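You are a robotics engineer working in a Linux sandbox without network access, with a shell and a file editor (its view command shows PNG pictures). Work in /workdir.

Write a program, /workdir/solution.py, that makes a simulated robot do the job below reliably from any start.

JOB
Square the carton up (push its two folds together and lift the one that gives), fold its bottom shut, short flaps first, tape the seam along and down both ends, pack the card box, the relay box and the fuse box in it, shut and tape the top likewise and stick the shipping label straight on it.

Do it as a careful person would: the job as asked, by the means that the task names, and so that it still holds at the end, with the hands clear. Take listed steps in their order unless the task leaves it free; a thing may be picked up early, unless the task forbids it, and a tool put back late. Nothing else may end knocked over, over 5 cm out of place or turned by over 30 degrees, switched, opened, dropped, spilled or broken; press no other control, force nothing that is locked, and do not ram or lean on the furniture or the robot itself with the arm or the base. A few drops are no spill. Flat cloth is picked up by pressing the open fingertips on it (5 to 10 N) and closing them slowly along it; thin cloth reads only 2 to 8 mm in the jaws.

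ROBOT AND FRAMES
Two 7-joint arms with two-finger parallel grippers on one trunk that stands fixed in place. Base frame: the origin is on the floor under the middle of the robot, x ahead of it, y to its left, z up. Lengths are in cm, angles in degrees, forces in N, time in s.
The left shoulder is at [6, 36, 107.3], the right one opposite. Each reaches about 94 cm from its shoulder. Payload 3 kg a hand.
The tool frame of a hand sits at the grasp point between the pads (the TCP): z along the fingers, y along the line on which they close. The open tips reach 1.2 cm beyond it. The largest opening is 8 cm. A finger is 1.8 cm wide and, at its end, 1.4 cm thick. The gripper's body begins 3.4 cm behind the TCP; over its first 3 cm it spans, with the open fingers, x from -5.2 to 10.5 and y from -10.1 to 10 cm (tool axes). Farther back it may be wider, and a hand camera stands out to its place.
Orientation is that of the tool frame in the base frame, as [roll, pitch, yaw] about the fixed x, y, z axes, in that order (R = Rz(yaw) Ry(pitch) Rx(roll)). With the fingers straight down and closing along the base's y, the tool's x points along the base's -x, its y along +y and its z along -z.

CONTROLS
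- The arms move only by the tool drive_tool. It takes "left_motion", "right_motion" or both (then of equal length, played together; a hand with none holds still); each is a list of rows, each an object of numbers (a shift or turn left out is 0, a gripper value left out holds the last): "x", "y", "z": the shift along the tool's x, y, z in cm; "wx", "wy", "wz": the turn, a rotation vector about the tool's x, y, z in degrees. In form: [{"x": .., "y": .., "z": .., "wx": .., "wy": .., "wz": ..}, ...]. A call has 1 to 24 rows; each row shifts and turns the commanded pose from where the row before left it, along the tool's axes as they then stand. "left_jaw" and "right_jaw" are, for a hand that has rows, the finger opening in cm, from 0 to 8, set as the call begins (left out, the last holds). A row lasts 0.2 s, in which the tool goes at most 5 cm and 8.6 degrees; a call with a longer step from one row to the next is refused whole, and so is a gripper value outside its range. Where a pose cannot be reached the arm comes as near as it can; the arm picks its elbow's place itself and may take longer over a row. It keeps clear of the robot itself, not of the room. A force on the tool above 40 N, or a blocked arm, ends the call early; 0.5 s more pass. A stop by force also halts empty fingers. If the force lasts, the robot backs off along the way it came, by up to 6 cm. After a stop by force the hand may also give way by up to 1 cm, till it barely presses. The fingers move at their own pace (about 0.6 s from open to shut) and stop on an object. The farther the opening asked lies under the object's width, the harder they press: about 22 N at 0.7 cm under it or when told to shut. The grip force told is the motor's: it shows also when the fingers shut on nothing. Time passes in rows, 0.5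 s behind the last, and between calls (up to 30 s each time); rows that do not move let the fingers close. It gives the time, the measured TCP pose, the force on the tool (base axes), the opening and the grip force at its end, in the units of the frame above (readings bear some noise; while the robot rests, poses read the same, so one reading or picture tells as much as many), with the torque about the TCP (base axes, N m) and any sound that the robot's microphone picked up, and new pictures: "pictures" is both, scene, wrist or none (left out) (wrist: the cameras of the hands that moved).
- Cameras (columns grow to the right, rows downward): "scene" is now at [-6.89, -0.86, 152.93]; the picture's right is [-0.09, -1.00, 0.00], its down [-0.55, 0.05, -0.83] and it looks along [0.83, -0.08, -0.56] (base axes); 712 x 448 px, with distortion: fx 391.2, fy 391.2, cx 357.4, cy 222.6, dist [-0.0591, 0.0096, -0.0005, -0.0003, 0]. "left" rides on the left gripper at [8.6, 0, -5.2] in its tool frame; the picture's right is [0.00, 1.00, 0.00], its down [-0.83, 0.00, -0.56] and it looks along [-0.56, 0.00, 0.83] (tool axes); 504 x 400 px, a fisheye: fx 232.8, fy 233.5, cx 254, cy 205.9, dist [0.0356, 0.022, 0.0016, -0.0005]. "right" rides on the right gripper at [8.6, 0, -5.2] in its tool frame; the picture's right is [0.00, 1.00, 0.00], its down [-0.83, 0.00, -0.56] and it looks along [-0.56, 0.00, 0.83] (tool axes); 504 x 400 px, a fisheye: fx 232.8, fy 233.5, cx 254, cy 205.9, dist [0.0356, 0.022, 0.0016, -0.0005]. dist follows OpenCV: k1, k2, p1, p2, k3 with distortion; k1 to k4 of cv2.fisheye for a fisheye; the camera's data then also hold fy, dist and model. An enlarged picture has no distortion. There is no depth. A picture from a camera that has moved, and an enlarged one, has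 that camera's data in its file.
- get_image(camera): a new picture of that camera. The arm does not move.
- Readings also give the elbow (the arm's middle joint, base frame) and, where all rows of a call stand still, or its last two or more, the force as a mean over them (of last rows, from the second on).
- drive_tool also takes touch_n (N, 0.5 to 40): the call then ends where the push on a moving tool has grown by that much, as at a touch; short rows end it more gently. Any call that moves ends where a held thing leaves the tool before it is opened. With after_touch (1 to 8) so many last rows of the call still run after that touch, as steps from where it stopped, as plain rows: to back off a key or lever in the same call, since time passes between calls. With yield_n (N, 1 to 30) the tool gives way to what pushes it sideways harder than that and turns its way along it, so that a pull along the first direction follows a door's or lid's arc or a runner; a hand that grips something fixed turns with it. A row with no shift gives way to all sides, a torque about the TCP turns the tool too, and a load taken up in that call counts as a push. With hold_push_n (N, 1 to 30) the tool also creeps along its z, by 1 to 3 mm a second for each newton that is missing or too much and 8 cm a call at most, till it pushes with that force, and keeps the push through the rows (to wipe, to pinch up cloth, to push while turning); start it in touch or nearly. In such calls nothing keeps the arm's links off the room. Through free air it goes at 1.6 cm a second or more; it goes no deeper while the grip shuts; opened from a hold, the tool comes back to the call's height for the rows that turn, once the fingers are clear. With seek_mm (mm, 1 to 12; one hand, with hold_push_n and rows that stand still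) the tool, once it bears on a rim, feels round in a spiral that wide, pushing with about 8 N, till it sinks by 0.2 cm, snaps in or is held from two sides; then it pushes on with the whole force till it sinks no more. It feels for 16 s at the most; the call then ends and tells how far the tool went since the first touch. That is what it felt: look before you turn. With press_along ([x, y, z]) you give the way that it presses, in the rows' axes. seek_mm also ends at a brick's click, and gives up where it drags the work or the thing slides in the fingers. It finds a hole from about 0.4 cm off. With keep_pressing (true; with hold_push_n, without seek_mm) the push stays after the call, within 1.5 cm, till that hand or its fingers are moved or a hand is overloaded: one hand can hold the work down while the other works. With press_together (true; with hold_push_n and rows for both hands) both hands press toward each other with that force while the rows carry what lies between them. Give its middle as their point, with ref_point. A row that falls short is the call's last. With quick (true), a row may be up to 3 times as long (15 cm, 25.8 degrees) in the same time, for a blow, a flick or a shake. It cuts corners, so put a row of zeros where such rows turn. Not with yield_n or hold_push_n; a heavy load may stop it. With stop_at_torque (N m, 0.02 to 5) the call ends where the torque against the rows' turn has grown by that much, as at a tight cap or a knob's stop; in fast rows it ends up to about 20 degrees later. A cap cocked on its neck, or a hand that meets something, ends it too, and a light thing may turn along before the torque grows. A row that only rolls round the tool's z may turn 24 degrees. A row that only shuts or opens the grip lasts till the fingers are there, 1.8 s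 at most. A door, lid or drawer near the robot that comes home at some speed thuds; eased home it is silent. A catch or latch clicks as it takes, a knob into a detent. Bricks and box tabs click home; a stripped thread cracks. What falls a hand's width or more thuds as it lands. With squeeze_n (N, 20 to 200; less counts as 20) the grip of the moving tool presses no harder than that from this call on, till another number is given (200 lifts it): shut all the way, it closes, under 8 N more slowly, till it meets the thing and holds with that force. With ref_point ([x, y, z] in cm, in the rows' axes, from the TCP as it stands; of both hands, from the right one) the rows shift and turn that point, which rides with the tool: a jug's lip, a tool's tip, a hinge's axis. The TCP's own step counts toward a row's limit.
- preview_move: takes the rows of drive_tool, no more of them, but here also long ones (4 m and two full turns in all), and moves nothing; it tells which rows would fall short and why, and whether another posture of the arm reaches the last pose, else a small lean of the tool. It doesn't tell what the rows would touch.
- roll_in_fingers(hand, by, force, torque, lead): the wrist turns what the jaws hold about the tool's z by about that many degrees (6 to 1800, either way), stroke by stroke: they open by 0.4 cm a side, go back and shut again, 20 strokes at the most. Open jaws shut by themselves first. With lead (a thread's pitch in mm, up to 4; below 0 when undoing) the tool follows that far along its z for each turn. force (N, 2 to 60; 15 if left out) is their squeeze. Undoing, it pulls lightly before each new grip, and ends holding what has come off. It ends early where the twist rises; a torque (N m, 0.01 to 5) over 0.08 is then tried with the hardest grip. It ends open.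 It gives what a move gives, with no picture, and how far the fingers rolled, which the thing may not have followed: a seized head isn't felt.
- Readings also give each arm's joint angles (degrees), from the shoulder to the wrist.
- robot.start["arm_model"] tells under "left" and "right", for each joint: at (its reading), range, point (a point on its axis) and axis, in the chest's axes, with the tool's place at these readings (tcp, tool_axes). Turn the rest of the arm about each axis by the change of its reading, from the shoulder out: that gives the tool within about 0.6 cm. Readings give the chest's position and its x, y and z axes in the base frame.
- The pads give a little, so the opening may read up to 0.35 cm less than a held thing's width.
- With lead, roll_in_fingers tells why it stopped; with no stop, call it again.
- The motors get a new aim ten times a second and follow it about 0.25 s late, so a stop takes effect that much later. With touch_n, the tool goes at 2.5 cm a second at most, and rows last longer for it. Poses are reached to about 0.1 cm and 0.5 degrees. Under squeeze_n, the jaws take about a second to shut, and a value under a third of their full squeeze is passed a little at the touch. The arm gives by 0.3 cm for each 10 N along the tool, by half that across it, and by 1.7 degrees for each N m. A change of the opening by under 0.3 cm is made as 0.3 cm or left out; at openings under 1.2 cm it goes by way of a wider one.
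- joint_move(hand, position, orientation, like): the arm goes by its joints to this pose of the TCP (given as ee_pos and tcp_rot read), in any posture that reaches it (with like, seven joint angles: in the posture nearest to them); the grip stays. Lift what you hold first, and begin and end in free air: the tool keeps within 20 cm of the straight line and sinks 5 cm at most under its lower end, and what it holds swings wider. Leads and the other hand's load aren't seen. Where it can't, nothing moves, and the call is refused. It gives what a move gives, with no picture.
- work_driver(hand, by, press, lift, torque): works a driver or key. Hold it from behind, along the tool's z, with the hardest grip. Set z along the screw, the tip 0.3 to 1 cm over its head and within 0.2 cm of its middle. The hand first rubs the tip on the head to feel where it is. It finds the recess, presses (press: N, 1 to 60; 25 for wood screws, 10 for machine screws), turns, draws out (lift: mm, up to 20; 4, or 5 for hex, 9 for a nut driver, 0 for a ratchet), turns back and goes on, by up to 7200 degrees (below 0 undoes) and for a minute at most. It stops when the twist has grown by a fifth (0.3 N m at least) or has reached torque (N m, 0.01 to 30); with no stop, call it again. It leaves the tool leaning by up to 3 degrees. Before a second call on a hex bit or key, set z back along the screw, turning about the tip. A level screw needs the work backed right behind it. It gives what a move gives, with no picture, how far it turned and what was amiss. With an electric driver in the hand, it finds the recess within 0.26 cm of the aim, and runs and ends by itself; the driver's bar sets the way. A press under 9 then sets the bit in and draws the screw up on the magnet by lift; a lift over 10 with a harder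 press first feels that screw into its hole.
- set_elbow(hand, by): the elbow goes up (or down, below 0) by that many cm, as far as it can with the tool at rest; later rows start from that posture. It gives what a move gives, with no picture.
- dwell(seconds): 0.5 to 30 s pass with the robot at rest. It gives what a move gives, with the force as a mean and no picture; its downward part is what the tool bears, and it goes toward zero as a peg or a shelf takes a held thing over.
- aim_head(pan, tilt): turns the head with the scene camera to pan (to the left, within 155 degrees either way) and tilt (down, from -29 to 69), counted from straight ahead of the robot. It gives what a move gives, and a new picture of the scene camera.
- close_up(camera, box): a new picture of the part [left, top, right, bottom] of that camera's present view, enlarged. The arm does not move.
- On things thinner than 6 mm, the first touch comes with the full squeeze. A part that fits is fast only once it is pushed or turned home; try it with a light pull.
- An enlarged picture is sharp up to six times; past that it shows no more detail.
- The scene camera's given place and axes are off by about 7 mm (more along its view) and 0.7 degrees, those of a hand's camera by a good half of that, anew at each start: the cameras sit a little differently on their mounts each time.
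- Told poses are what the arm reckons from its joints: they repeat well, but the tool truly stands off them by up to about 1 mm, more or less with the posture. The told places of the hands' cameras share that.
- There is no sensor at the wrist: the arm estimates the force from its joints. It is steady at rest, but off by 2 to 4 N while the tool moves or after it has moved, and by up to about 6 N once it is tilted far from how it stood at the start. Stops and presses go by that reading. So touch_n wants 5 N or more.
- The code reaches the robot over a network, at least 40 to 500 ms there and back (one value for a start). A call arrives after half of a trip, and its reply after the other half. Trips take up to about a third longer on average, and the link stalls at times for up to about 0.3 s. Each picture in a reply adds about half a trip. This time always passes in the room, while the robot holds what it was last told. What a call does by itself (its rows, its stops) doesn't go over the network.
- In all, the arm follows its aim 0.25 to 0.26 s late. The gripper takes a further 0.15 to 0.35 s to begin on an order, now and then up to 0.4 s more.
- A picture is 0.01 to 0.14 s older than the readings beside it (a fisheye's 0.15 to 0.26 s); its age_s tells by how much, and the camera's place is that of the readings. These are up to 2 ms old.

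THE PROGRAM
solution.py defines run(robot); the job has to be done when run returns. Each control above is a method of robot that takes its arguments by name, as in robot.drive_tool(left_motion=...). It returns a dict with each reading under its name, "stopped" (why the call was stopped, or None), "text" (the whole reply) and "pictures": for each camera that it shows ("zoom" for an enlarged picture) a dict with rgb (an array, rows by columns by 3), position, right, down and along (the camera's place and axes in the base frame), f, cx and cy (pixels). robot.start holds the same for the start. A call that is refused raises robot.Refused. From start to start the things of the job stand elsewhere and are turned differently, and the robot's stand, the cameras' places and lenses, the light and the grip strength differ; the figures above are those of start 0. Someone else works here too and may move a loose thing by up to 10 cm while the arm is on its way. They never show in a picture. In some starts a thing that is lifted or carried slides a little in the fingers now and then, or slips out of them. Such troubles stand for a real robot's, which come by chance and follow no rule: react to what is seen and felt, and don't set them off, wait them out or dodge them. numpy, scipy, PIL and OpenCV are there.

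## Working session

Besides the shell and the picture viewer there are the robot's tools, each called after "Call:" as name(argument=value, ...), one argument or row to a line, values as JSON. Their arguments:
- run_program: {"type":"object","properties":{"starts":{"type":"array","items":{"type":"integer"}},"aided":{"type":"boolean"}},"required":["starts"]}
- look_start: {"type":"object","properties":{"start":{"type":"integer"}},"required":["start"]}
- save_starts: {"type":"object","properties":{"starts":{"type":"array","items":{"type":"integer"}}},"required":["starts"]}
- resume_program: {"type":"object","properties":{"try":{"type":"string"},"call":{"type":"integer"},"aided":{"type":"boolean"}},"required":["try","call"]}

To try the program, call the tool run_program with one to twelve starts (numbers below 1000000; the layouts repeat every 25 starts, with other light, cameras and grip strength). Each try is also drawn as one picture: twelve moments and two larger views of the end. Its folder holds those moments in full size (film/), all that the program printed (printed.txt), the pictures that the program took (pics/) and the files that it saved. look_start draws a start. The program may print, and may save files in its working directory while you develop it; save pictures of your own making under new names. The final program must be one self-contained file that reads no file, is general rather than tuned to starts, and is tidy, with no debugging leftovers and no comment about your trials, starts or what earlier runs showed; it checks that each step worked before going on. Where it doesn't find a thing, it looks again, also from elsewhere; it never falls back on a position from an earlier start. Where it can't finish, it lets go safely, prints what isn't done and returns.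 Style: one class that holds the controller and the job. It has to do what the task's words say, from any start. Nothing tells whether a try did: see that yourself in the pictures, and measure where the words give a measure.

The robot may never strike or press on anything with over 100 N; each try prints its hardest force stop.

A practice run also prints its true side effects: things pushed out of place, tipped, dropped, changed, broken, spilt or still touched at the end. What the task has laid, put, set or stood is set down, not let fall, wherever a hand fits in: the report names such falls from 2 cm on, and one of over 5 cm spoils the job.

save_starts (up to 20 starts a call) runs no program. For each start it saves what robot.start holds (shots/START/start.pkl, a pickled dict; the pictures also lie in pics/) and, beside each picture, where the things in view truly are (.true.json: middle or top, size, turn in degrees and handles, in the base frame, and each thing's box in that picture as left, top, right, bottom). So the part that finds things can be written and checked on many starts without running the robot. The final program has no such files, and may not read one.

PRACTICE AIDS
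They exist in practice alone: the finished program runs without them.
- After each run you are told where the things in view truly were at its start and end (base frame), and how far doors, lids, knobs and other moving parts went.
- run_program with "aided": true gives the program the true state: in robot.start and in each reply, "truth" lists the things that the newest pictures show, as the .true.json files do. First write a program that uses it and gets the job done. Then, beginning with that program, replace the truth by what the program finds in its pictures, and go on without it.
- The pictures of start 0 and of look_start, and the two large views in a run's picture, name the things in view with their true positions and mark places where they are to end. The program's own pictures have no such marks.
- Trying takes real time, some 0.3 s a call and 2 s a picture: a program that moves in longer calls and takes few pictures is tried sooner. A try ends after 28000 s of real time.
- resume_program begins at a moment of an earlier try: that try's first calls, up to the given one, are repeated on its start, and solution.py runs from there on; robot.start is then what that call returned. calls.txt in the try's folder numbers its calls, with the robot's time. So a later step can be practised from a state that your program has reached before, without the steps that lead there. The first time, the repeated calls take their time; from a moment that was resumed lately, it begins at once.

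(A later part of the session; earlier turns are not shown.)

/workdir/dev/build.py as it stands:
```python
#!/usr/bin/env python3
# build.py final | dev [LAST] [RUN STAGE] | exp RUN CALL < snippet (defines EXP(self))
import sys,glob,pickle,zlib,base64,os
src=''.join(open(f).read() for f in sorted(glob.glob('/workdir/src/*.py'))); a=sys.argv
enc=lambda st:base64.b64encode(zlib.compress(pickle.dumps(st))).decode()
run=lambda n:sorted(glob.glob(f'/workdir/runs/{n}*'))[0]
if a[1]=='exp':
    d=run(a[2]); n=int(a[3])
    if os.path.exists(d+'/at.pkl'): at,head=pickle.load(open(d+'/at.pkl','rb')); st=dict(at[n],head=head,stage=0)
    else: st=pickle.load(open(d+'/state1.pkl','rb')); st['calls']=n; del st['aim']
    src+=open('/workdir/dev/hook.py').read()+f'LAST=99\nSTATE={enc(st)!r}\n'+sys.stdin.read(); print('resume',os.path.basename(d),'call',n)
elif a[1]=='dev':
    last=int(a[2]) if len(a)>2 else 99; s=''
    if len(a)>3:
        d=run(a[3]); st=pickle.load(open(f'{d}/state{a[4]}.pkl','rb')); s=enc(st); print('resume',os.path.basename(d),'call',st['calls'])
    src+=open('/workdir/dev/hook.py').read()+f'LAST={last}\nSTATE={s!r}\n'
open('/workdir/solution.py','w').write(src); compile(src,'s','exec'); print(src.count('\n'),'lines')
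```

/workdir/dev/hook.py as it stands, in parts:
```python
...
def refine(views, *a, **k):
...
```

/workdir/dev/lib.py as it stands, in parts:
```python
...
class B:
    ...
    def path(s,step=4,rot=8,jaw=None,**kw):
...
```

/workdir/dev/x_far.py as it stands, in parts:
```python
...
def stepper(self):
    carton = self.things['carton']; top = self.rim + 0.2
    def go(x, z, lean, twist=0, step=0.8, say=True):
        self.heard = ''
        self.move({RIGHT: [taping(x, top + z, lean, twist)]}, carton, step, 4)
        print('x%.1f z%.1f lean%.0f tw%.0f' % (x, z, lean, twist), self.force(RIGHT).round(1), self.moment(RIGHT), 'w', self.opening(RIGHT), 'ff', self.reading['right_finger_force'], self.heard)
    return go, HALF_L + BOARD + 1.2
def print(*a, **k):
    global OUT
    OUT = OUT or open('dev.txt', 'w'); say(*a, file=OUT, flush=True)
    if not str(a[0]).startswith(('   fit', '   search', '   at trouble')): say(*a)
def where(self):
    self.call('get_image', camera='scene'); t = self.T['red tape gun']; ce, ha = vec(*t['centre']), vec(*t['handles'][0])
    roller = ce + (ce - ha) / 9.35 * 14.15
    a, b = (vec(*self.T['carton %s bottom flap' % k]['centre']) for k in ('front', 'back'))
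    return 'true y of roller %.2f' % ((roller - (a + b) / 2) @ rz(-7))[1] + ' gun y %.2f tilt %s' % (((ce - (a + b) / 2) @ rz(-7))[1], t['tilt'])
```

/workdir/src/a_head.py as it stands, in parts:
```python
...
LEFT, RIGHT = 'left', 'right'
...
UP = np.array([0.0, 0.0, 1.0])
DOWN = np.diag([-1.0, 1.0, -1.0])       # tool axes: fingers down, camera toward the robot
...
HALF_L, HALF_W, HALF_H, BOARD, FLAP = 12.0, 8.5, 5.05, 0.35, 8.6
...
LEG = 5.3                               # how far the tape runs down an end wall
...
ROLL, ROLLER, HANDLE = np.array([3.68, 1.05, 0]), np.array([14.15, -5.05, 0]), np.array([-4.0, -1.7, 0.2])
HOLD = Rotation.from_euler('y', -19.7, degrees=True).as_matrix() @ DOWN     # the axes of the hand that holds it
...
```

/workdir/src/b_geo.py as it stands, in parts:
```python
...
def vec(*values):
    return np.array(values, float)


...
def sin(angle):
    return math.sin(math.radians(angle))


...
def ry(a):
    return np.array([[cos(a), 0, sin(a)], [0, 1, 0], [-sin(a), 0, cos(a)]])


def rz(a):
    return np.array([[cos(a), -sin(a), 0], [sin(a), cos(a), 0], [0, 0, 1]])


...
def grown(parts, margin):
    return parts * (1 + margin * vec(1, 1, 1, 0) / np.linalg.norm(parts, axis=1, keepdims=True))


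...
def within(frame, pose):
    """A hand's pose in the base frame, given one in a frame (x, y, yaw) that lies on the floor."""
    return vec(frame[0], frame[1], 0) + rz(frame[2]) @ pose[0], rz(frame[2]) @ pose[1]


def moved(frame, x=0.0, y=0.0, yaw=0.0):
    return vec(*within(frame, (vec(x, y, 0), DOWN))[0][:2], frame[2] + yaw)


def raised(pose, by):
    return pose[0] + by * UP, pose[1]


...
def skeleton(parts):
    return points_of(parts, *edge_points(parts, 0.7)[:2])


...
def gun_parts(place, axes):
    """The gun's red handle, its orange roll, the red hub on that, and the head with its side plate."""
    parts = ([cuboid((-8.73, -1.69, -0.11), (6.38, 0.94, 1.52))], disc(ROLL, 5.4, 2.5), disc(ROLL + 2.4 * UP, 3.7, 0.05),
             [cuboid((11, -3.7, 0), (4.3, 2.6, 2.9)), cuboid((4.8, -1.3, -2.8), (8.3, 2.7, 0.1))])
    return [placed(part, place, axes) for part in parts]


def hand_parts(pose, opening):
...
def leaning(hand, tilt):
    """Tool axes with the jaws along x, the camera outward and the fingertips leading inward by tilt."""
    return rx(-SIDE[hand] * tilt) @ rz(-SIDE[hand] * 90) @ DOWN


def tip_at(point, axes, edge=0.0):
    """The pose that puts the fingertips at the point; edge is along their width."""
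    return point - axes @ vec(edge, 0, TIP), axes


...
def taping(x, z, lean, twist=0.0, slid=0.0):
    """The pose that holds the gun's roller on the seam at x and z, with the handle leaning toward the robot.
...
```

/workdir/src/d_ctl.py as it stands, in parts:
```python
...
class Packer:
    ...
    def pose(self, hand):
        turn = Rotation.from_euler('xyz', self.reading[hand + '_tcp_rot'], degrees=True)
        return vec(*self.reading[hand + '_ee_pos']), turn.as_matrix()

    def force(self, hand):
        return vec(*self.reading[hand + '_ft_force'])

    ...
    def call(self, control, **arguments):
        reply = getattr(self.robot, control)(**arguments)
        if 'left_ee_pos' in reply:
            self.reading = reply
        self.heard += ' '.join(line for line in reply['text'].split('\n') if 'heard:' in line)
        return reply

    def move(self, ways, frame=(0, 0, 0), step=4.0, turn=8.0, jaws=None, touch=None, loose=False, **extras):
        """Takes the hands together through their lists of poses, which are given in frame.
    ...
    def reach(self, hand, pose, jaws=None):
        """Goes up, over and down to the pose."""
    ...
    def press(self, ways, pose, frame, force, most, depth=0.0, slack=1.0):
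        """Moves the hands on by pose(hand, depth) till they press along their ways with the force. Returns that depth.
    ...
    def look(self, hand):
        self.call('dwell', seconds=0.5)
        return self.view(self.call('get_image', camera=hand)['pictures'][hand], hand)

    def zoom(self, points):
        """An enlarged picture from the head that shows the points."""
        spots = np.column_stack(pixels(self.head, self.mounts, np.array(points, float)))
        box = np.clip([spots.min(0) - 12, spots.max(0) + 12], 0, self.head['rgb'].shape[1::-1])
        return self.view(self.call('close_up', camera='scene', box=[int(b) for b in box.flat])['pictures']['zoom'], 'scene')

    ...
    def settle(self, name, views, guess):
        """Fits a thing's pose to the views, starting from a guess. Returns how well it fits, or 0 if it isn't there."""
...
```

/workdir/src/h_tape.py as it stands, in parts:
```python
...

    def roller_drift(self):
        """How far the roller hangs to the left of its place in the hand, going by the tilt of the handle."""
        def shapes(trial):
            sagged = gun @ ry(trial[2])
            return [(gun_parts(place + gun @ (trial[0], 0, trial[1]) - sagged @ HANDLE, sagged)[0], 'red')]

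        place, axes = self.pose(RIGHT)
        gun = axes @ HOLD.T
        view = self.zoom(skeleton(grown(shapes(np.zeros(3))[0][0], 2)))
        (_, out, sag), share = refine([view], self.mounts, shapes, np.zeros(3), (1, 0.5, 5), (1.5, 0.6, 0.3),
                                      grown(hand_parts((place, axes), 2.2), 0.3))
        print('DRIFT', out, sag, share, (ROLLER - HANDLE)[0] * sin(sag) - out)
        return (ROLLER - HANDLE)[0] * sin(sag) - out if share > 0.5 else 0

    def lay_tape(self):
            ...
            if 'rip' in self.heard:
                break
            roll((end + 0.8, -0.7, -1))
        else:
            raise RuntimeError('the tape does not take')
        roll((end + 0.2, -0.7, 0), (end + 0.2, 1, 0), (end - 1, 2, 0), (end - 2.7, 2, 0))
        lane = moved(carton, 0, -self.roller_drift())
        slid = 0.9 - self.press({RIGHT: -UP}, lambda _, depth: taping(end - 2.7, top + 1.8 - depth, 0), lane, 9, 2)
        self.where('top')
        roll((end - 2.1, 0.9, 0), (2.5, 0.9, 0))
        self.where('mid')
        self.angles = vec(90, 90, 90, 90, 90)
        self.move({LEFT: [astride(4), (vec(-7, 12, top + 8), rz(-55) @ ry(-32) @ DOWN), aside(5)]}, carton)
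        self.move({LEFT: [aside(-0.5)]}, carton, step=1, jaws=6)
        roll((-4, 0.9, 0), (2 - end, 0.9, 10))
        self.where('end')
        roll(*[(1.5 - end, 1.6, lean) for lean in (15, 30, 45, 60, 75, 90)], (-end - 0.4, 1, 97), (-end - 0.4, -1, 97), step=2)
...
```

```bash
cd /workdir; for r in 100 101 102 103 104; do echo == $r; grep -v "^   " runs/${r}_start33/dev.txt | cut -c1-130 | head -34; done
```

```text
== 100
x13.5 z-5.3 lean-1 tw0 [ 3.3 -0.5 -3.8] [-0.25  0.06  0.09] w 2.2 ff 21.2 
x13.5 z-5.3 lean-1 tw2 [ 4.8 -0.6 -4.8] [-0.12 -0.2  -0.03] w 2.24 ff 21.2 
x13.5 z-4.4 lean-1 tw4 [ 6.5 -1.2 -5.4] [ 0.02 -0.1   0.2 ] w 2.28 ff 21.2 
x13.5 z-3.5 lean-1 tw6 [ 5.7 -1.5 -4. ] [-0.25 -0.31  0.04] w 2.36 ff 21.3 
x13.5 z-2.6 lean-1 tw8 [ 6.8 -0.9 -3.3] [-0.26 -0.29  0.08] w 2.43 ff 21.4 
x13.5 z-1.7 lean-1 tw10 [ 5.9 -0.9 -3. ] [-0.26 -0.33  0.09] w 2.51 ff 20.9 
x13.5 z-0.7 lean-1 tw12 [ 6.1 -0.6 -5.5] [-0.19 -0.42  0.06] w 2.58 ff 20.7 
x13.7 z-0.7 lean0 tw0 [ 3.1 -0.6 -5.2] [0.27 0.18 0.18] w 2.2 ff 20.8 
x13.7 z1.0 lean0 tw0 [ 2.4  0.8 -4. ] [-0.05  0.38  0.1 ] w 2.2 ff 21.0 
x12.5 z2.0 lean0 tw0 [ 2.7 -0.3 -3.5] [0.   0.35 0.17] w 2.2 ff 21.2 
x10.8 z2.0 lean0 tw0 [ 1.9 -0.5 -3.1] [0.08 0.22 0.32] w 2.2 ff 20.9 
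x10.8 z1.6 lean0 tw0 [ 1.9 -0.7 -2.1] [0.03 0.09 0.34] w 2.2 ff 21.1 
x10.8 z1.3 lean0 tw0 [ 2.8 -0.2  2.1] [0.11 0.21 0.38] w 2.2 ff 21.1 
x10.8 z1.0 lean0 tw0 [ 3.6 -0.5  8.2] [0.11 0.29 0.39] w 2.2 ff 20.8 
x10.8 z0.8 lean0 tw0 [ 3.2 -1.3 12. ] [0.07 0.53 0.28] w 2.2 ff 21.4 
x11.4 z0.9 lean0 tw0 [1.8 0.  9.5] [-0.13  0.68  0.28] w 2.24 ff 21.3 
x6.0 z0.9 lean0 tw0 [ 3.8 -0.3  8.5] [0.26 0.36 0.18] w 2.24 ff 21.2 
x6.0 z4.0 lean0 tw0 [ 1.6  0.2 -4.6] [-0.02  0.36  0.23] w 2.2 ff 21.2 
far view  234
== 0 exp: call 236 t 382 real 59 bw=92 bb=53 fb=53 lb=90 rb=90 lw=88 bt=0 ft=2 lt=0
== 101
{'centre': [86.5, -22.9, 101.7], 'size': [30.7, 12.5, 5.8], 'yaw': -127.0, 'tilt': 89, 'foot_top_z': [86.2, 117.2], 'handles': [[8
FAILED exp KeyError('centre') [('work', 1716), ('<lambda>', 1709), ('EXP', 1766), ('tell', 1763)]
bw=92 rb=90 bb=89 fb=89 lb=90 lw=88 rw=88 rt=0 bt=-0 ft=2
== 102
x14.3 z-5.3 lean-1 tw0 [ 0.   0.6 -4.2] [-0.1   0.35  0.07] w 2.2 ff 20.6 
x13.5 z-5.3 lean-1 tw0 [ 3.9 -0.7 -3.2] [-0.07 -0.1   0.21] w 2.2 ff 21.2 
x13.5 z-5.3 lean-1 tw2 [ 6.3 -1.  -4.6] [-0.01 -0.15  0.25] w 2.24 ff 20.6 
x13.5 z-4.4 lean-1 tw4 [ 5.2 -1.7 -4. ] [-0.19 -0.31  0.05] w 2.28 ff 21.5 heard: rip
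x13.5 z-3.5 lean-1 tw6 [ 6.6 -1.6 -3.8] [-0.28 -0.36  0.15] w 2.36 ff 21.1 
x13.5 z-2.6 lean-1 tw8 [ 5.9 -1.1 -3.9] [-0.22 -0.5   0.07] w 2.43 ff 21.3 
x13.5 z-1.7 lean-1 tw10 [ 5.5 -0.6 -5. ] [-0.26 -0.34  0.08] w 2.51 ff 21.1 heard: rip
x13.5 z-0.7 lean-1 tw12 [ 5.5 -0.7 -6.2] [-0.03 -0.43  0.04] w 2.58 ff 20.7 
x13.7 z-0.7 lean0 tw0 [ 2.8  0.4 -3.7] [-0.07  0.15  0.09] w 2.2 ff 21.5 
x13.7 z1.0 lean0 tw0 [ 2.9 -0.6 -4.8] [0.   0.44 0.19] w 2.2 ff 20.8 
x12.5 z2.0 lean0 tw0 [ 2.1 -1.  -3.3] [0.03 0.22 0.36] w 2.2 ff 21.2 
x10.8 z2.0 lean0 tw0 [ 2.7 -0.5 -4.2] [-0.01  0.34  0.26] w 2.2 ff 21.1 
x10.8 z1.6 lean0 tw0 [ 2.1  0.4 -2.6] [-0.08  0.38  0.36] w 2.2 ff 20.6 
x10.8 z1.3 lean0 tw0 [2.8 0.1 3.2] [-0.1   0.44  0.4 ] w 2.2 ff 20.9 heard: rip
x10.8 z1.0 lean0 tw0 [ 3.2 -0.1  8. ] [-0.12  0.51  0.41] w 2.2 ff 20.9 
x10.8 z0.8 lean0 tw0 [ 3.6 -0.2 11.7] [-0.12  0.56  0.4 ] w 2.2 ff 20.8 
x11.4 z0.9 lean0 tw0 [ 1.7 -0.7  8.8] [-0.15  0.88  0.3 ] w 2.2 ff 21.1 
x6.0 z0.9 lean0 tw0 [ 4.3 -0.2  8.6] [0.39 0.48 0.33] w 2.2 ff 21.4 heard: rip, rip
x6.0 z4.0 lean0 tw0 [ 1.9  0.1 -3.3] [-0.21  0.45  0.27] w 2.2 ff 21.3 
== 0 exp: call 222 t 352 real 40 
== 103
x14.3 z-5.3 lean-1 tw0 [-0.1  0.7 -4. ] [-0.12  0.42  0.04] w 2.2 ff 20.6 
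x14.3 z3.0 lean0 tw0 [ 1.7 -0.6 -3.1] [-0.15  0.43  0.16] w 2.2 ff 21.2 
off -0.3 true y of roller -1.18 [ 2.5 -0.6 -1.7] heard: rip
off 0 true y of roller -1.1 [2.6 0.4 4.7] heard: rip
off 0.2 true y of roller -0.82 [ 1.8 -0.2  2.5] heard: rip
off 0.4 true y of roller -0.72 [3.5 0.  3.2] heard: rip
off 1.4 true y of roller 0.29 [2.5 0.  3.1] heard: rip
off 1.6 true y of roller 0.49 [2.3 0.6 3.4] heard: rip
off 1.8 true y of roller 0.5 [ 3.  -1.5  3.2] heard: rip
off 2.0 true y of roller 0.91 [2.8 0.2 3.5] heard: rip
off 2.3 true y of roller 1.16 [ 2.6 -0.3  3.7] heard: rip
== 0 exp: call 231 t 384 real 104 bw=92 rb=90 bb=90 fb=90 lb=90 lw=88 rw=88 rt=0 bt=-0 ft=1
== 104
true y of roller -1.12 gun y -0.82 tilt 89
x13.5 z-5.3 lean-1 tw0 [ 3.2 -0.6 -3.8] [-0.25  0.06  0.08] w 2.2 ff 21.2 
x13.5 z-5.3 lean-1 tw2 [ 5.1 -1.2 -3.5] [-0.27 -0.27 -0.02] w 2.2 ff 21.2 
x13.5 z-4.4 lean-1 tw4 [ 6.5 -0.8 -4.5] [-0.08 -0.13  0.09] w 2.28 ff 21.1 
true y of roller -1.24 gun y -0.92 tilt 89
x13.5 z-3.5 lean-1 tw6 [ 5.6 -1.1 -2.7] [-0.29 -0.28 -0.02] w 2.36 ff 21.1 
true y of roller -1.37 gun y -0.91 tilt 88
x13.5 z-2.6 lean-1 tw8 [ 5.9 -1.5 -3.9] [-0.21 -0.13  0.05] w 2.43 ff 21.1 
true y of roller -1.64 gun y -1.01 tilt 88
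x13.5 z-1.7 lean-1 tw10 [ 5.2 -1.3 -3.9] [-0.21 -0.41 -0.03] w 2.51 ff 20.9 
true y of roller -1.68 gun y -1.06 tilt 87
x13.5 z-0.7 lean-1 tw12 [ 5.8 -1.2 -2.9] [-0.26 -0.48  0.03] w 2.58 ff 20.7 
true y of roller -1.78 gun y -1.01 tilt 87
x13.7 z-0.7 lean0 tw0 [ 2.6  0.3 -4.4] [-0.02  0.18  0.17] w 2.2 ff 20.8 
x13.7 z1.0 lean0 tw0 [ 1.7 -0.3 -3.5] [-0.19  0.25  0.04] w 2.2 ff 20.9 
x12.5 z2.0 lean0 tw0 [ 2.9  0.5 -3.7] [-0.1   0.35  0.27] w 2.2 ff 20.8 
true y of roller -1.89 gun y -0.99 tilt 87
off 0 true y of roller -1.62 gun y -0.86 tilt 87 [ 3.4 -0.8  9.2] 
off -0.3 true y of roller -1.99 gun y -1.26 tilt 87 [4.2 0.2 8.4] 
off -0.6 true y of roller -2.29 gun y -1.55 tilt 87 [ 2.7 -0.5  7.9] 
off -1 true y of roller -2.70 gun y -1.96 tilt 87 [ 2.  -0.4  7.6] 
off 2.6 true y of roller 0.65 gun y 1.56 tilt 87 [ 4.2 -1.3  8.1] heard: rip
off 2.9 true y of roller 0.95 gun y 1.86 tilt 87 [ 4.2 -0.4  8.2] heard: rip
off 3.3 true y of roller 1.28 gun y 2.17 tilt 87 [ 3.  -0.2  8.9] 
== 0 exp: call 247 t 380 real 94 bw=92 rb=90 bb=90 fb=90 lb=90 lw=88 rw=88 rt=0 bt=-0 ft=2
```

```bash
cd /workdir; (cat dev/x_far.py; cat <<'E'
def EXP(self):
    self.things['carton'] = moved(self.things['carton'], 0, 0.9)
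    go, end = stepper(self)
    go(end + 0.8, -LEG, -1); go(end, -LEG, -1)
    for z in (-5.3, -4.5, -3.7, -2.9, -2.1, -1.3, -0.6):
        go(end, z, -1); go(end, z, -1, 6)
    self.where('after')
    go(end, -0.6, -1); go(end + 0.2, 1, 0); go(end - 1, 2, 0); 
    for x in (end - 2.2, end - 5.2):
        go(x, 2, 0); self.call('dwell', seconds=2); f0 = self.force(RIGHT)
        for z in np.arange(1.75, 1.0, -0.05):
            go(x, z, 0); h = self.heard; self.call('dwell', seconds=1); print('   dF', (self.force(RIGHT) - f0).round(1), self.heard)
            if 'rip' in self.heard: break
        if x < end - 3:
            for dx in range(1, 9): go(x - 0.7 * dx, z - 0.1, 0)
        else: go(x, 2, 0)
E
) | python3 dev/build.py exp 099_start33 202; sed -i "s/if not str(a\[0\]).startswith(('   fit', '   search', '   at trouble'))/if not str(a[0]).startswith(('   fit', '   search', '   at tr'))/" dev/x_far.py
```

```text
resume 099_start33 call 202
1820 lines
```

Call:
resume_program(
  try="099_start33",
  call=202,
  aided=true,
)

```text
start 33: the program ran to its end; ended at 404 s after 65 calls; force stops 0; side effects: sp carton back bottom is still touched; sp carton front bottom is still touched; sp gun is still touched; picture: runs/107_start33/film.png
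truly, at the start (base frame, cm): carton middle [73.1, -32.5, 74.2], turned -78.0 degrees; card box middle [66.6, 8.6, 75.8], turned -179.0 degrees; carton inside top [68.7, -33.5, 82.8], turned -78.0 degrees; relay box middle [62.1, -2.2, 75.4], turned 4.0 degrees; fuse box middle [81.5, 12.0, 75.6], turned 134.0 degrees; shipping label middle [86.8, -3.4, 81.5], turned -98.0 degrees; carton left bottom flap middle [63.5, -31.0, 74.9], turned to 0.0 degrees (shut 90.0, open 0.0); carton front bottom flap middle [63.9, -34.5, 74.2], turned to 0.0 degrees (shut 90.0, open 0.0); carton left wall middle [72.3, -29.1, 74.9], turned to 2.0 degrees (shut 90.0, open 0.0); carton back bottom flap middle [67.5, -51.1, 75.2], turned to 0.0 degrees (shut 90.0, open 0.0); carton left top flap middle [81.1, -27.2, 74.9], turned to 0.0 degrees (shut 90.0, open 0.0); carton front top flap middle [82.2, -30.5, 74.2], turned to 0.0 degrees (shut 90.0, open 0.0); carton back wall middle [76.7, -49.1, 75.2], turned to 178.0 degrees (shut 90.0, open 0.0)
truly, at the end (base frame, cm): carton middle [69.3, -11.3, 87.6], turned 172.0 degrees; card box middle [66.8, 25.1, 75.8], turned -180.0 degrees; carton inside top [68.2, -19.9, 92.1], turned 172.0 degrees; relay box middle [82.2, 22.2, 75.4], turned -1.0 degrees; fuse box middle [81.5, 12.0, 75.6], turned 134.0 degrees; shipping label middle [86.8, -3.4, 81.5], turned -98.0 degrees; carton right bottom flap middle [60.1, -18.9, 92.3], turned to 89.7 degrees (shut 90.0, open 0.0); carton right wall middle [55.8, -18.2, 87.6], turned to 88.2 degrees (shut 90.0, open 0.0); red tape gun middle [78.1, -21.3, 108.5], turned -19.0 degrees; carton back bottom flap middle [67.1, -24.1, 92.8], turned to 89.4 degrees (shut 90.0, open 0.0);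 carton front bottom flap middle [68.8, -15.6, 92.7], turned to 89.9 degrees (shut 90.0, open 0.0); carton back wall middle [66.5, -28.4, 87.6], turned to 91.8 degrees (shut 90.0, open 0.0); carton right top flap middle [55.8, -18.2, 78.7], turned to 0.1 degrees (shut 90.0, open 0.0); carton back top flap middle [66.5, -28.4, 78.3], turned to 0.1 degrees (shut 90.0, open 0.0); carton front top flap middle [69.3, -11.4, 78.3], turned to 1.3 degrees (shut 90.0, open 0.0); label feeder middle [89.3, -3.8, 77.7], turned -98.0 degrees
truly, parts that move: carton left bottom flap turns from 90 (shut) to 0 (open) degrees: 0 at the start, 0 to 89.7 on the way, 89.7 at the end; carton front bottom flap turns from 90 (shut) to 0 (open) degrees: 0 at the start, 0 to 89.9 on the way, 89.9 at the end; carton left wall turns from 90 (shut) to 0 (open) degrees: 2 at the start, 2 to 88.2 on the way, 88.2 at the end; carton back bottom flap turns from 90 (shut) to 0 (open) degrees: 0 at the start, 0 to 89.4 on the way, 89.4 at the end; carton left top flap turns from 90 (shut) to 0 (open) degrees: 0 at the start, 0 to 0 on the way, 0 at the end; carton front top flap turns from 90 (shut) to 0 (open) degrees: 0 at the start, 0 to 1.5 on the way, 1.3 at the end; carton back wall turns from 90 (shut) to 0 (open) degrees: 178 at the start, 91.8 to 178 on the way, 91.8 at the end; carton right bottom flap turns from 90 (shut) to 0 (open) degrees: 89.7 at the start, 89.7 to 89.7 on the way, 89.7 at the end
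 ff 21.4 
   dF [-0.9 -0.2 -0.6] 
x11.3 z1.6 lean0 tw0 [ 5.5 -0.8  1.2] [-0.21 -0.31  0.16] w 2.32 ff 20.5 
   dF [-0.8 -0.2  0.6] 
x11.3 z1.5 lean0 tw0 [ 5.3 -0.6  2.9] [-0.21 -0.24  0.16] w 2.32 ff 21.2 
   dF [-0.8 -0.2  2.3] 
x11.3 z1.5 lean0 tw0 [ 5.2 -0.6  3.1] [-0.23 -0.24  0.13] w 2.32 ff 20.6 
   dF [-0.8 -0.3  2.2] 
x11.3 z1.4 lean0 tw0 [ 6.2 -0.6  3.2] [-0.21 -0.32  0.16] w 2.32 ff 20.8 
   dF [-0.1 -0.3  1.6] 
x11.3 z1.4 lean0 tw0 [ 6.2 -0.7  2.2] [-0.21 -0.3   0.17] w 2.36 ff 21.1 
   dF [ 0.  -0.3  1.2] 
   slid #241 red tape gun [ 0.1  0.4 -0.1] ['<lambda>1738', 'EXP1816', 'go1793']
x11.3 z1.3 lean0 tw0 [ 5.3 -1.   0.7] [-0.21 -0.33  0.13] w 2.36 ff 21.0 
   dF [-0.8 -0.5 -0.1] 
x11.3 z1.3 lean0 tw0 [ 5.3 -1.  -0.4] [-0.16 -0.36  0.14] w 2.36 ff 21.4 heard: rip
   dF [-1.  -0.5 -1.1] heard: rip
x11.3 z2.0 lean0 tw0 [ 3.8 -0.2 -2.8] [-0.27  0.09  0.17] w 2.36 ff 21.2 
   slid #246 red tape gun [ 0.2  0.7 -0. ] ['<lambda>1738', 'EXP1814', 'go1793']
x8.3 z2.0 lean0 tw0 [ 6.3  0.  -1.4] [ 0.27 -0.58  0.04] w 2.66 ff 21.2 heard: rip
x8.3 z1.8 lean0 tw0 [ 5.2 -0.4  2.2] [ 0.19 -0.43  0.01] w 2.66 ff 21.6 
   dF [-0.4 -0.1  3.4] 
x8.3 z1.7 lean0 tw0 [ 5.2 -0.4  2.3] [ 0.18 -0.44  0.01] w 2.66 ff 21.3 
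   dF [-0.4 -0.1  3.5] 
x8.3 z1.6 lean0 tw0 [ 5.7 -0.4  1.4] [ 0.03 -0.56  0.04] w 2.66 ff 20.6 
   dF [0.4 0.  2.4] 
x8.3 z1.6 lean0 tw0 [ 5.8 -0.3  0. ] [-0.03 -0.56  0.1 ] w 2.7 ff 21.4 
   dF [0.5 0.  1.2] 
x8.3 z1.5 lean0 tw0 [ 6.1 -0.3 -0.1] [-0.02 -0.57  0.13] w 2.7 ff 21.0 
   dF [0.6 0.  1.2] 
x8.3 z1.5 lean0 tw0 [ 6.2 -0.8 -0.4] [-0.23 -0.52  0.11] w 2.7 ff 20.7 heard: rip
   dF [ 1.  -0.2  0.6] heard: rip
x7.6 z1.4 lean0 tw0 [ 6.5 -0.3 -0.9] [ 0.08 -0.57  0.09] w 2.77 ff 21.3 
   slid #261 red tape gun [ 0.2  0.4 -0.1] ['<lambda>1738', 'EXP1819', 'go1793']
x6.9 z1.4 lean0 tw0 [ 6.8 -1.6 -1.5] [ 0.07 -0.58  0.31] w 2.89 ff 21.3 
x6.2 z1.4 lean0 tw0 [ 6.4 -0.8 -2. ] [-0.02 -0.47  0.24] w 2.96 ff 20.9 
x5.5 z1.4 lean0 tw0 [ 7.5  0.2 -0.5] [-0.22 -0.57  0.3 ] w 3.04 ff 20.8 
x4.8 z1.4 lean0 tw0 [ 6.5 -0.3  1.7] [-0.25 -0.67  0.15] w 3.12 ff 20.7 
   slid #265 red tape gun [ 0.1  0.5 -0.1] ['<lambda>1738', 'EXP1819', 'go1793']
x4.1 z1.4 lean0 tw0 [ 6.8 -0.4  2. ] [-0.2  -0.76  0.1 ] w 3.15 ff 20.9 
x3.4 z1.4 lean0 tw0 [ 5.7 -0.7  4.6] [-0.19 -0.62  0.19] w 3.23 ff 21.1 
x2.7 z1.4 lean0 tw0 [ 8.  -0.3  2. ] [-0.11 -0.9   0.27] w 3.31 ff 20.6 
== 0 exp: call 267 t 404 real 91 bw=92 rb=90 bb=89 fb=90 lb=90 lw=88 rw=88 rt=0 bt=0 ft=1
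end at stage 1
```

```bash
cd /workdir; cut -c1-130 runs/107_start33/dev.txt | head -80
```

```text
x14.3 z-5.3 lean-1 tw0 [ 0.   0.5 -4.3] [-0.09  0.35  0.05] w 2.2 ff 20.6 
x13.5 z-5.3 lean-1 tw0 [ 4.2 -0.9 -3.3] [-0.05 -0.05  0.22] w 2.2 ff 21.2 
x13.5 z-5.3 lean-1 tw0 [ 4.2 -1.1 -3.3] [-0.07 -0.09  0.21] w 2.2 ff 21.2 
x13.5 z-5.3 lean-1 tw6 [ 5.2 -1.6 -2.6] [-0.3  -0.33  0.18] w 2.36 ff 21.2 heard: rip
x13.5 z-4.5 lean-1 tw0 [ 3.7 -1.  -4.1] [-0.19  0.06  0.15] w 2.2 ff 21.4 
x13.5 z-4.5 lean-1 tw6 [ 4.7 -1.9 -2.8] [-0.39 -0.34  0.1 ] w 2.36 ff 21.3 
x13.5 z-3.7 lean-1 tw0 [ 3.  -0.7 -5.5] [0.01 0.09 0.03] w 2.2 ff 20.7 
   slid #210 red tape gun [-0.3  0.4 -0. ] ['<lambda>1738', 'EXP1810', 'go1793']
x13.5 z-3.7 lean-1 tw6 [ 5.8 -1.5 -5.5] [ 0.01 -0.38  0.17] w 2.36 ff 21.6 
   slid #211 red tape gun [-0.3 -0.4  0. ] ['<lambda>1738', 'EXP1810', 'go1793']
x13.5 z-2.9 lean-1 tw0 [ 3.4 -0.2 -5.2] [-0.03  0.09  0.01] w 2.2 ff 20.9 
x13.5 z-2.9 lean-1 tw6 [ 5.7 -0.9 -3.2] [-0.46 -0.34 -0.05] w 2.36 ff 20.7 heard: rip
x13.5 z-2.1 lean-1 tw0 [ 5.1  0.2 -3.7] [-0.24  0.28  0.32] w 2.2 ff 21.2 
x13.5 z-2.1 lean-1 tw6 [ 5.6 -1.4 -2.9] [-0.28 -0.42  0.39] w 2.36 ff 20.6 
x13.5 z-1.3 lean-1 tw0 [ 3.9 -0.8 -4.9] [-0.11  0.11  0.2 ] w 2.2 ff 21.1 
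   slid #216 red tape gun [-0.3  0.5  0. ] ['<lambda>1738', 'EXP1810', 'go1793']
x13.5 z-1.3 lean-1 tw6 [ 5.1 -0.2 -2.9] [-0.3  -0.37  0.2 ] w 2.36 ff 20.7 
   slid #217 red tape gun [-0.2 -0.5  0. ] ['<lambda>1738', 'EXP1810', 'go1793']
x13.5 z-0.6 lean-1 tw0 [ 2.7 -0.9 -3. ] [-0.1   0.23  0.09] w 2.2 ff 21.1 
   slid #218 red tape gun [0.1 0.5 0. ] ['<lambda>1738', 'EXP1810', 'go1793']
x13.5 z-0.6 lean-1 tw6 [ 5.  -0.2 -2.6] [-0.45 -0.35  0.22] w 2.36 ff 21.4 
WHERE after roller [12.35 -0.71 -1.05] true drift -1.12 [ 5.  -0.2 -2.6] 0 False
   slid #220 red tape gun [-0.3 -0.5  0. ] ['<lambda>1738', 'EXP1812', 'go1793']
x13.5 z-0.6 lean-1 tw0 [ 2.6 -1.7 -3.3] [-0.16  0.07  0.26] w 2.2 ff 21.5 
x13.7 z1.0 lean0 tw0 [ 2.4 -0.6 -3. ] [ 0.02  0.25 -0.03] w 2.2 ff 20.9 
x12.5 z2.0 lean0 tw0 [ 4.1 -0.8 -1.8] [ 0.   -0.3  -0.09] w 2.2 ff 20.6 heard: rip
x11.3 z2.0 lean0 tw0 [ 6.2 -0.3  0.4] [-0.1  -0.33  0.24] w 2.32 ff 21.2 
x11.3 z1.8 lean0 tw0 [ 5.4 -0.3 -0.6] [-0.19 -0.27  0.25] w 2.32 ff 20.5 
   dF [-0.9  0.  -1.6] 
x11.3 z1.7 lean0 tw0 [ 5.7 -0.5  0.3] [-0.23 -0.2   0.26] w 2.32 ff 20.7 
   dF [-0.6 -0.1 -0.5] 
x11.3 z1.6 lean0 tw0 [ 5.6 -0.3  0.2] [-0.24 -0.18  0.25] w 2.32 ff 21.4 
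   dF [-0.9 -0.2 -0.6] 
x11.3 z1.6 lean0 tw0 [ 5.5 -0.8  1.2] [-0.21 -0.31  0.16] w 2.32 ff 20.5 
   dF [-0.8 -0.2  0.6] 
x11.3 z1.5 lean0 tw0 [ 5.3 -0.6  2.9] [-0.21 -0.24  0.16] w 2.32 ff 21.2 
   dF [-0.8 -0.2  2.3] 
x11.3 z1.5 lean0 tw0 [ 5.2 -0.6  3.1] [-0.23 -0.24  0.13] w 2.32 ff 20.6 
   dF [-0.8 -0.3  2.2] 
x11.3 z1.4 lean0 tw0 [ 6.2 -0.6  3.2] [-0.21 -0.32  0.16] w 2.32 ff 20.8 
   dF [-0.1 -0.3  1.6] 
x11.3 z1.4 lean0 tw0 [ 6.2 -0.7  2.2] [-0.21 -0.3   0.17] w 2.36 ff 21.1 
   dF [ 0.  -0.3  1.2] 
   slid #241 red tape gun [ 0.1  0.4 -0.1] ['<lambda>1738', 'EXP1816', 'go1793']
x11.3 z1.3 lean0 tw0 [ 5.3 -1.   0.7] [-0.21 -0.33  0.13] w 2.36 ff 21.0 
   dF [-0.8 -0.5 -0.1] 
x11.3 z1.3 lean0 tw0 [ 5.3 -1.  -0.4] [-0.16 -0.36  0.14] w 2.36 ff 21.4 heard: rip
   dF [-1.  -0.5 -1.1] heard: rip
x11.3 z2.0 lean0 tw0 [ 3.8 -0.2 -2.8] [-0.27  0.09  0.17] w 2.36 ff 21.2 
   slid #246 red tape gun [ 0.2  0.7 -0. ] ['<lambda>1738', 'EXP1814', 'go1793']
x8.3 z2.0 lean0 tw0 [ 6.3  0.  -1.4] [ 0.27 -0.58  0.04] w 2.66 ff 21.2 heard: rip
x8.3 z1.8 lean0 tw0 [ 5.2 -0.4  2.2] [ 0.19 -0.43  0.01] w 2.66 ff 21.6 
   dF [-0.4 -0.1  3.4] 
x8.3 z1.7 lean0 tw0 [ 5.2 -0.4  2.3] [ 0.18 -0.44  0.01] w 2.66 ff 21.3 
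   dF [-0.4 -0.1  3.5] 
x8.3 z1.6 lean0 tw0 [ 5.7 -0.4  1.4] [ 0.03 -0.56  0.04] w 2.66 ff 20.6 
   dF [0.4 0.  2.4] 
x8.3 z1.6 lean0 tw0 [ 5.8 -0.3  0. ] [-0.03 -0.56  0.1 ] w 2.7 ff 21.4 
   dF [0.5 0.  1.2] 
x8.3 z1.5 lean0 tw0 [ 6.1 -0.3 -0.1] [-0.02 -0.57  0.13] w 2.7 ff 21.0 
   dF [0.6 0.  1.2] 
x8.3 z1.5 lean0 tw0 [ 6.2 -0.8 -0.4] [-0.23 -0.52  0.11] w 2.7 ff 20.7 heard: rip
   dF [ 1.  -0.2  0.6] heard: rip
x7.6 z1.4 lean0 tw0 [ 6.5 -0.3 -0.9] [ 0.08 -0.57  0.09] w 2.77 ff 21.3 
   slid #261 red tape gun [ 0.2  0.4 -0.1] ['<lambda>1738', 'EXP1819', 'go1793']
x6.9 z1.4 lean0 tw0 [ 6.8 -1.6 -1.5] [ 0.07 -0.58  0.31] w 2.89 ff 21.3 
x6.2 z1.4 lean0 tw0 [ 6.4 -0.8 -2. ] [-0.02 -0.47  0.24] w 2.96 ff 20.9 
x5.5 z1.4 lean0 tw0 [ 7.5  0.2 -0.5] [-0.22 -0.57  0.3 ] w 3.04 ff 20.8 
x4.8 z1.4 lean0 tw0 [ 6.5 -0.3  1.7] [-0.25 -0.67  0.15] w 3.12 ff 20.7 
   slid #265 red tape gun [ 0.1  0.5 -0.1] ['<lambda>1738', 'EXP1819', 'go1793']
x4.1 z1.4 lean0 tw0 [ 6.8 -0.4  2. ] [-0.2  -0.76  0.1 ] w 3.15 ff 20.9 
x3.4 z1.4 lean0 tw0 [ 5.7 -0.7  4.6] [-0.19 -0.62  0.19] w 3.23 ff 21.1 
x2.7 z1.4 lean0 tw0 [ 8.  -0.3  2. ] [-0.11 -0.9   0.27] w 3.31 ff 20.6 
== 0 exp: call 267 t 404 real 91 bw=92 rb=90 bb=89 fb=90 lb=90 lw=88 rw=88 rt=0 bt=0 ft=1
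```

```bash
cd /workdir; python3 - <<'E'
import sys; sys.path.insert(0,'dev')
from ed import sub
s=open('src/h_tape.py').read()
i=s.index('    def roller_drift(self):'); j=s.index("        self.where('top')")
s=s[:i]+'''    def gun_sag(self):
        """How far the gun has slid through the fingers, and how far its roller hangs to the right."""
        def shapes(trial):
            sagged = gun @ ry(trial[2])
            return [(gun_parts(place + gun @ (trial[0], 0, trial[1]) - sagged @ HANDLE, sagged)[0], 'red')]

        place, axes = self.pose(RIGHT)
        gun = axes @ HOLD.T
        view = self.zoom(skeleton(grown(shapes(np.zeros(3))[0][0], 2)))
        (along, out, tilt), share = refine([view], self.mounts, shapes, np.zeros(3), (1, 0.5, 5), (1.5, 0.6, 0.3),
                                           grown(hand_parts((place, axes), 2.2), 0.3))
        print('DRIFT', vec(along, out, tilt, share), '%.2f' % (out - (ROLLER - HANDLE)[0] * sin(tilt)))
        return (max(along + 0.2, 0), out - (ROLLER - HANDLE)[0] * sin(tilt)) if share > 0.5 else (0, 0)

    def lay_tape(self):
        """Rolls the tape up the far wall, along the seam and down the near wall, while the left hand holds the carton."""
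        def roll(*stations, twist=0, step=0.8):
            self.heard = ''
            self.move({RIGHT: [taping(x, top + z, lean, twist, slid) for x, z, lean in stations]}, lane, step, 4)

        def steer(left):
            nonlocal slid, lane
            slid, right = self.gun_sag()
            lane = moved(carton, 0, left + right)

        def astride(z):
            return tip_at(vec(-7.7, 0, top + z), rz(-35) @ ry(-32) @ DOWN, 0.9)

        def aside(z):
            return tip_at(vec(min(71 - carton[0], 4), 5.8, top + z), leaning(LEFT, 35), 0.9)

        top, end, slid = self.rim + 0.2, HALF_L + BOARD + 1.2, 0.0
        self.reach(LEFT, within(self.things['carton'], astride(9)), 8)
        self.settle('carton', [self.look(LEFT)], self.things['carton'])
        carton = lane = self.things['carton']
        self.move({LEFT: [astride(-0.4)]}, carton, step=1)
        self.move({RIGHT: [raised(self.aim[RIGHT], 14), within(moved(carton, 0, -18), taping(-3, top + 11, 0))]}, step=3)
        roll((4, 11, 0), (end + 0.8, 4, 0), step=3)
        steer(0.3)
        roll((end + 0.8, -LEG, -1), step=1.5)
        # The tape is heard to unwind when it takes. If it doesn't, the roller is set on afresh.
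        for z, twist in ((-LEG, 4), (-1.5, 6)):
            for left in (0.3, 0.3, 0.9, -0.3, 0.3):
                roll((end, z, -1), twist=twist, step=0.5)
                self.where('twisted')
                if 'rip' in self.heard:
                    break
                roll((end + 0.8, z, -1))
                steer(left)
                roll((end + 0.8, z, -1))
                twist = 7
            else:
                raise RuntimeError('the tape does not take')
        roll((end, -0.7, -1), twist=twist)
        roll((end + 0.3, -0.7, 0))
        steer(0.1)
        roll((end + 0.2, 1, 0), (end - 1, 2.2, 0), (end - 2.7, 2.2, 0))
        slid += 1.1 - self.press({RIGHT: -UP}, lambda _, depth: taping(end - 2.7, top + 2 - depth, 0, 0, slid), lane, 9, 2.5)
        print('DRIFT pressed slid %.2f' % slid)
'''+s[j:]
open('src/h_tape.py','w').write(s)
E
python3 dev/build.py dev 8 099_start33 6
```

```text
resume 099_start33 call 184
1793 lines
```

Call:
resume_program(
  try="099_start33",
  call=184,
  aided=true,
)

```text
start 33: the program ran to its end; ended at 447 s after 89 calls; force stops 0; side effects: none; picture: runs/108_start33/film.png
truly, at the start (base frame, cm): carton middle [73.1, -32.5, 74.2], turned -78.0 degrees; card box middle [66.6, 8.6, 75.8], turned -179.0 degrees; carton inside top [68.7, -33.5, 82.8], turned -78.0 degrees; relay box middle [62.1, -2.2, 75.4], turned 4.0 degrees; fuse box middle [81.5, 12.0, 75.6], turned 134.0 degrees; shipping label middle [86.8, -3.4, 81.5], turned -98.0 degrees; carton left bottom flap middle [63.5, -31.0, 74.9], turned to 0.0 degrees (shut 90.0, open 0.0); carton front bottom flap middle [63.9, -34.5, 74.2], turned to 0.0 degrees (shut 90.0, open 0.0); carton left wall middle [72.3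, -29.1, 74.9], turned to 2.0 degrees (shut 90.0, open 0.0); carton back bottom flap middle [67.5, -51.1, 75.2], turned to 0.0 degrees (shut 90.0, open 0.0); carton left top flap middle [81.1, -27.2, 74.9], turned to 0.0 degrees (shut 90.0, open 0.0); carton front top flap middle [82.2, -30.5, 74.2], turned to 0.0 degrees (shut 90.0, open 0.0); carton back wall middle [76.7, -49.1, 75.2], turned to 178.0 degrees (shut 90.0, open 0.0)
truly, at the end (base frame, cm): carton middle [68.8, -11.4, 79.2], turned -8.0 degrees; card box middle [66.8, 25.1, 75.8], turned -180.0 degrees; relay box middle [82.2, 22.2, 75.4], turned -1.0 degrees; fuse box middle [81.5, 12.0, 75.6], turned 134.0 degrees; shipping label middle [86.8, -3.4, 81.5], turned -98.0 degrees
truly, parts that move: carton left bottom flap turns from 90 (shut) to 0 (open) degrees: 0 at the start, 0 to 90 on the way, 90 at the end; carton front bottom flap turns from 90 (shut) to 0 (open) degrees: 0 at the start, 0 to 90.3 on the way, 90.2 at the end; carton left wall turns from 90 (shut) to 0 (open) degrees: 2 at the start, 2 to 88 on the way, 87.8 at the end; carton back bottom flap turns from 90 (shut) to 0 (open) degrees: 0 at the start, 0 to 90 on the way, 89.9 at the end; carton left top flap turns from 90 (shut) to 0 (open) degrees: 0 at the start, 0 to 0 on the way, 0 at the end; carton front top flap turns from 90 (shut) to 0 (open) degrees: 0 at the start, 0 to 4.2 on the way, 0.9 at the end; carton back wall turns from 90 (shut) to 0 (open) degrees: 178 at the start, 92 to 178 on the way, 92.2 at the end; carton right bottom flap turns from 90 (shut) to 0 (open) degrees: 88.9 at the start, 88.9 to 90 on the way, 90 at the end
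DRIFT [-0.3   0.13 -0.72  0.86] 0.36
WHERE twisted roller [12.89 -0.38 -4.78] true drift -0.54 [ 5.4 -2.  -3.9] 1 False
WHERE twisted roller [12.42 -0.67 -0.96] true drift -0.66 [ 7.1 -1.2 -4.9] 1 False
DRIFT [-0.07  0.15 -1.12  0.86] 0.51
DRIFT pressed slid -0.00
WHERE top roller [10.6  -0.79  1.38] true drift -0.92 [ 3.5 -0.6  5.9] 1 False
WHERE mid roller [ 2.22 -0.72  1.38] true drift -1.02 [ 3.5 -1.4  6.5] 3 False
WHERE end roller [-11.66  -0.4    1.39] true drift -0.88 [ 2.3 -0.8  6.1] 3 False
WHERE near roller [-13.57  -0.03  -0.92] true drift -0.96 [-5.5 -1.6 -3.6] 1 False
WHERE down roller [-13.55   0.12  -5.1 ] true drift -0.83 [-5.4 -1.1 -2.4] 1 False
end at stage 8
```

```bash
cd /workdir; cat dev/last.py; python3 dev/last.py 108 zoom:4:600
```

```text
# last.py RUN pattern:n[:width] ... -> pics/s.png, the last n pictures of each pattern side by side
from PIL import Image; import glob,sys
ims=[]
for a in sys.argv[2:]:
    p,n,*w=a.split(':'); fs=sorted(glob.glob(f'/workdir/runs/{sys.argv[1]}*/pics/*{p}.png'))
    for f in (fs[-int(n):] if n[0]!='@' else [fs[-int(n[1:])]]):
        i=Image.open(f); k=int(w[0]) if w else 500; ims.append(i.resize((k,int(k*i.height/i.width)),Image.LANCZOS))
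x=y=h=0; P=[]
for i in ims:
    if x+i.width>1520: x,y,h=0,y+h,0
    P.append((i,x,y)); x+=i.width; h=max(h,i.height)
W=Image.new('RGB',(max(x+i.width for i,x,_ in P),y+h))
for i,x,y in P: W.paste(i,(x,y))
W.save('/workdir/pics/s.png')
```

View /workdir/pics/s.png

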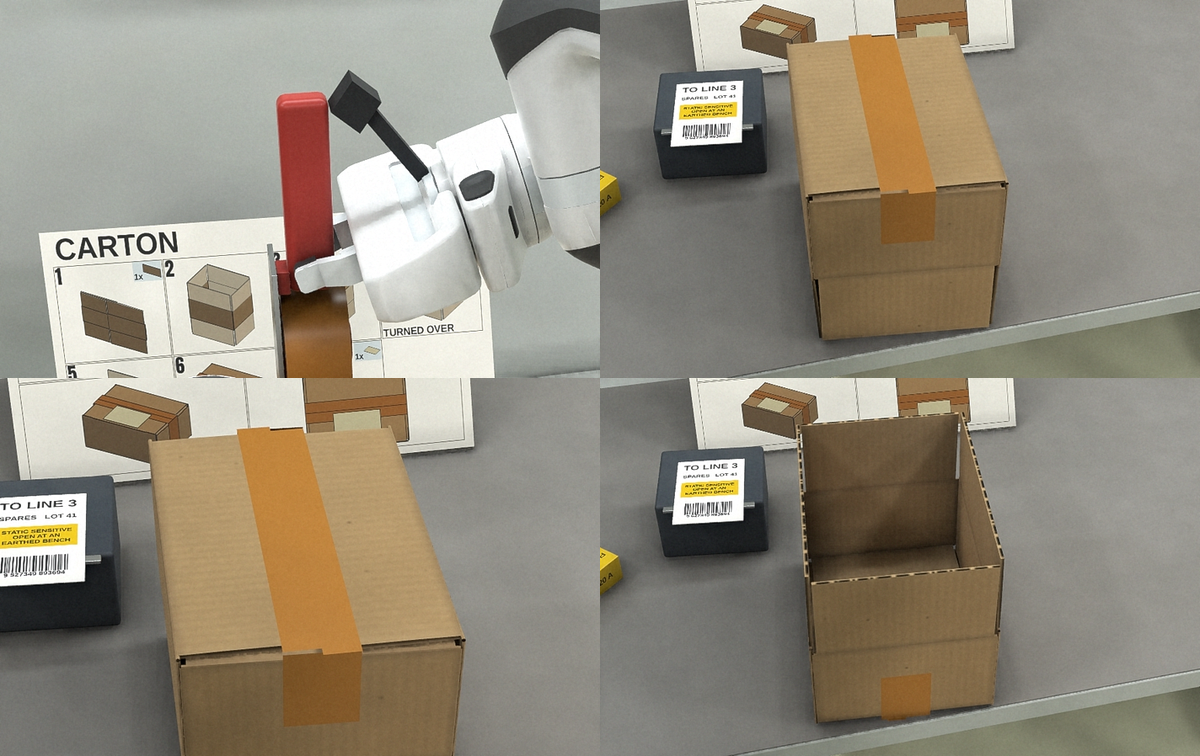

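```bash
cd /workdir; for d in runs/0[7-9]*; do [ -f $d/log.txt ] && grep -B1 "left the" $d/log.txt | grep -v "^--" | grep -v "left the" | sed "s/^/$(basename $d) /; s/F\[.*w/w/; s/q\[.*//" ; done | cut -c1-150 | awk '{k=$0; sub(/^[0-9]+_/,"",k); if(!(k in s)){s[k]=1; print}}' | tail -n 50
```

```text
078_start17       > heard: thud
083_start2       > heard: thud
083_start3 317 d pack:1238<pack_boxes:1263<traced:1485 r [74.3  8.7 87.7] w3.84 
083_start5       > heard: thud
084_start5 450 d EXP:1522 r [ 69.  -46.5 104.4] w0.00 
088_start1       > heard: thud, thud
088_start13       > heard: thud
088_start14       > heard: thud
088_start16       > heard: thud
088_start18 200 d lay_tape:1324<tape:1288<traced:1668 r [ 76.7 -65.5  96.3] w0.00 
088_start18 221 d retrieve_gun:1256<retrieve:1545<attempt:1553 r [ 78.6 -69.5  86.9] w0.00 
088_start18       > heard: thud
088_start20       > heard: thud
088_start20       > heard: thud, thud
088_start21 37 d carry:972<shift:990<prepare_flat:1035 l [74.1  0.4 85.8] w4.85 
088_start21       > heard: thud
088_start22       > heard: thud, thud
088_start22 368 d carry:972<shift:990<pack:1390 l [68.8 29.8 80.7] w3.94 
088_start22 381 d carry:972<shift:990<pack:1390 l [68.2 28.2 80.7] w3.81 
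088_start23       > heard: thud
088_start24 320 d pack:1398<pack_boxes:1424<traced:1668 r [65.4 21.1 84.7] w3.84 
088_start8       > heard: thud, thud
098_start24 631 d drop:1760<EXP:1798 r [ 70.6 -63.3  87.1] w0.00 
099_start25 59 d carry:979<shift:997<prepare_flat:1042 l [63.5 14.3 81.1] w3.24 
099_start30       > heard: thud
```

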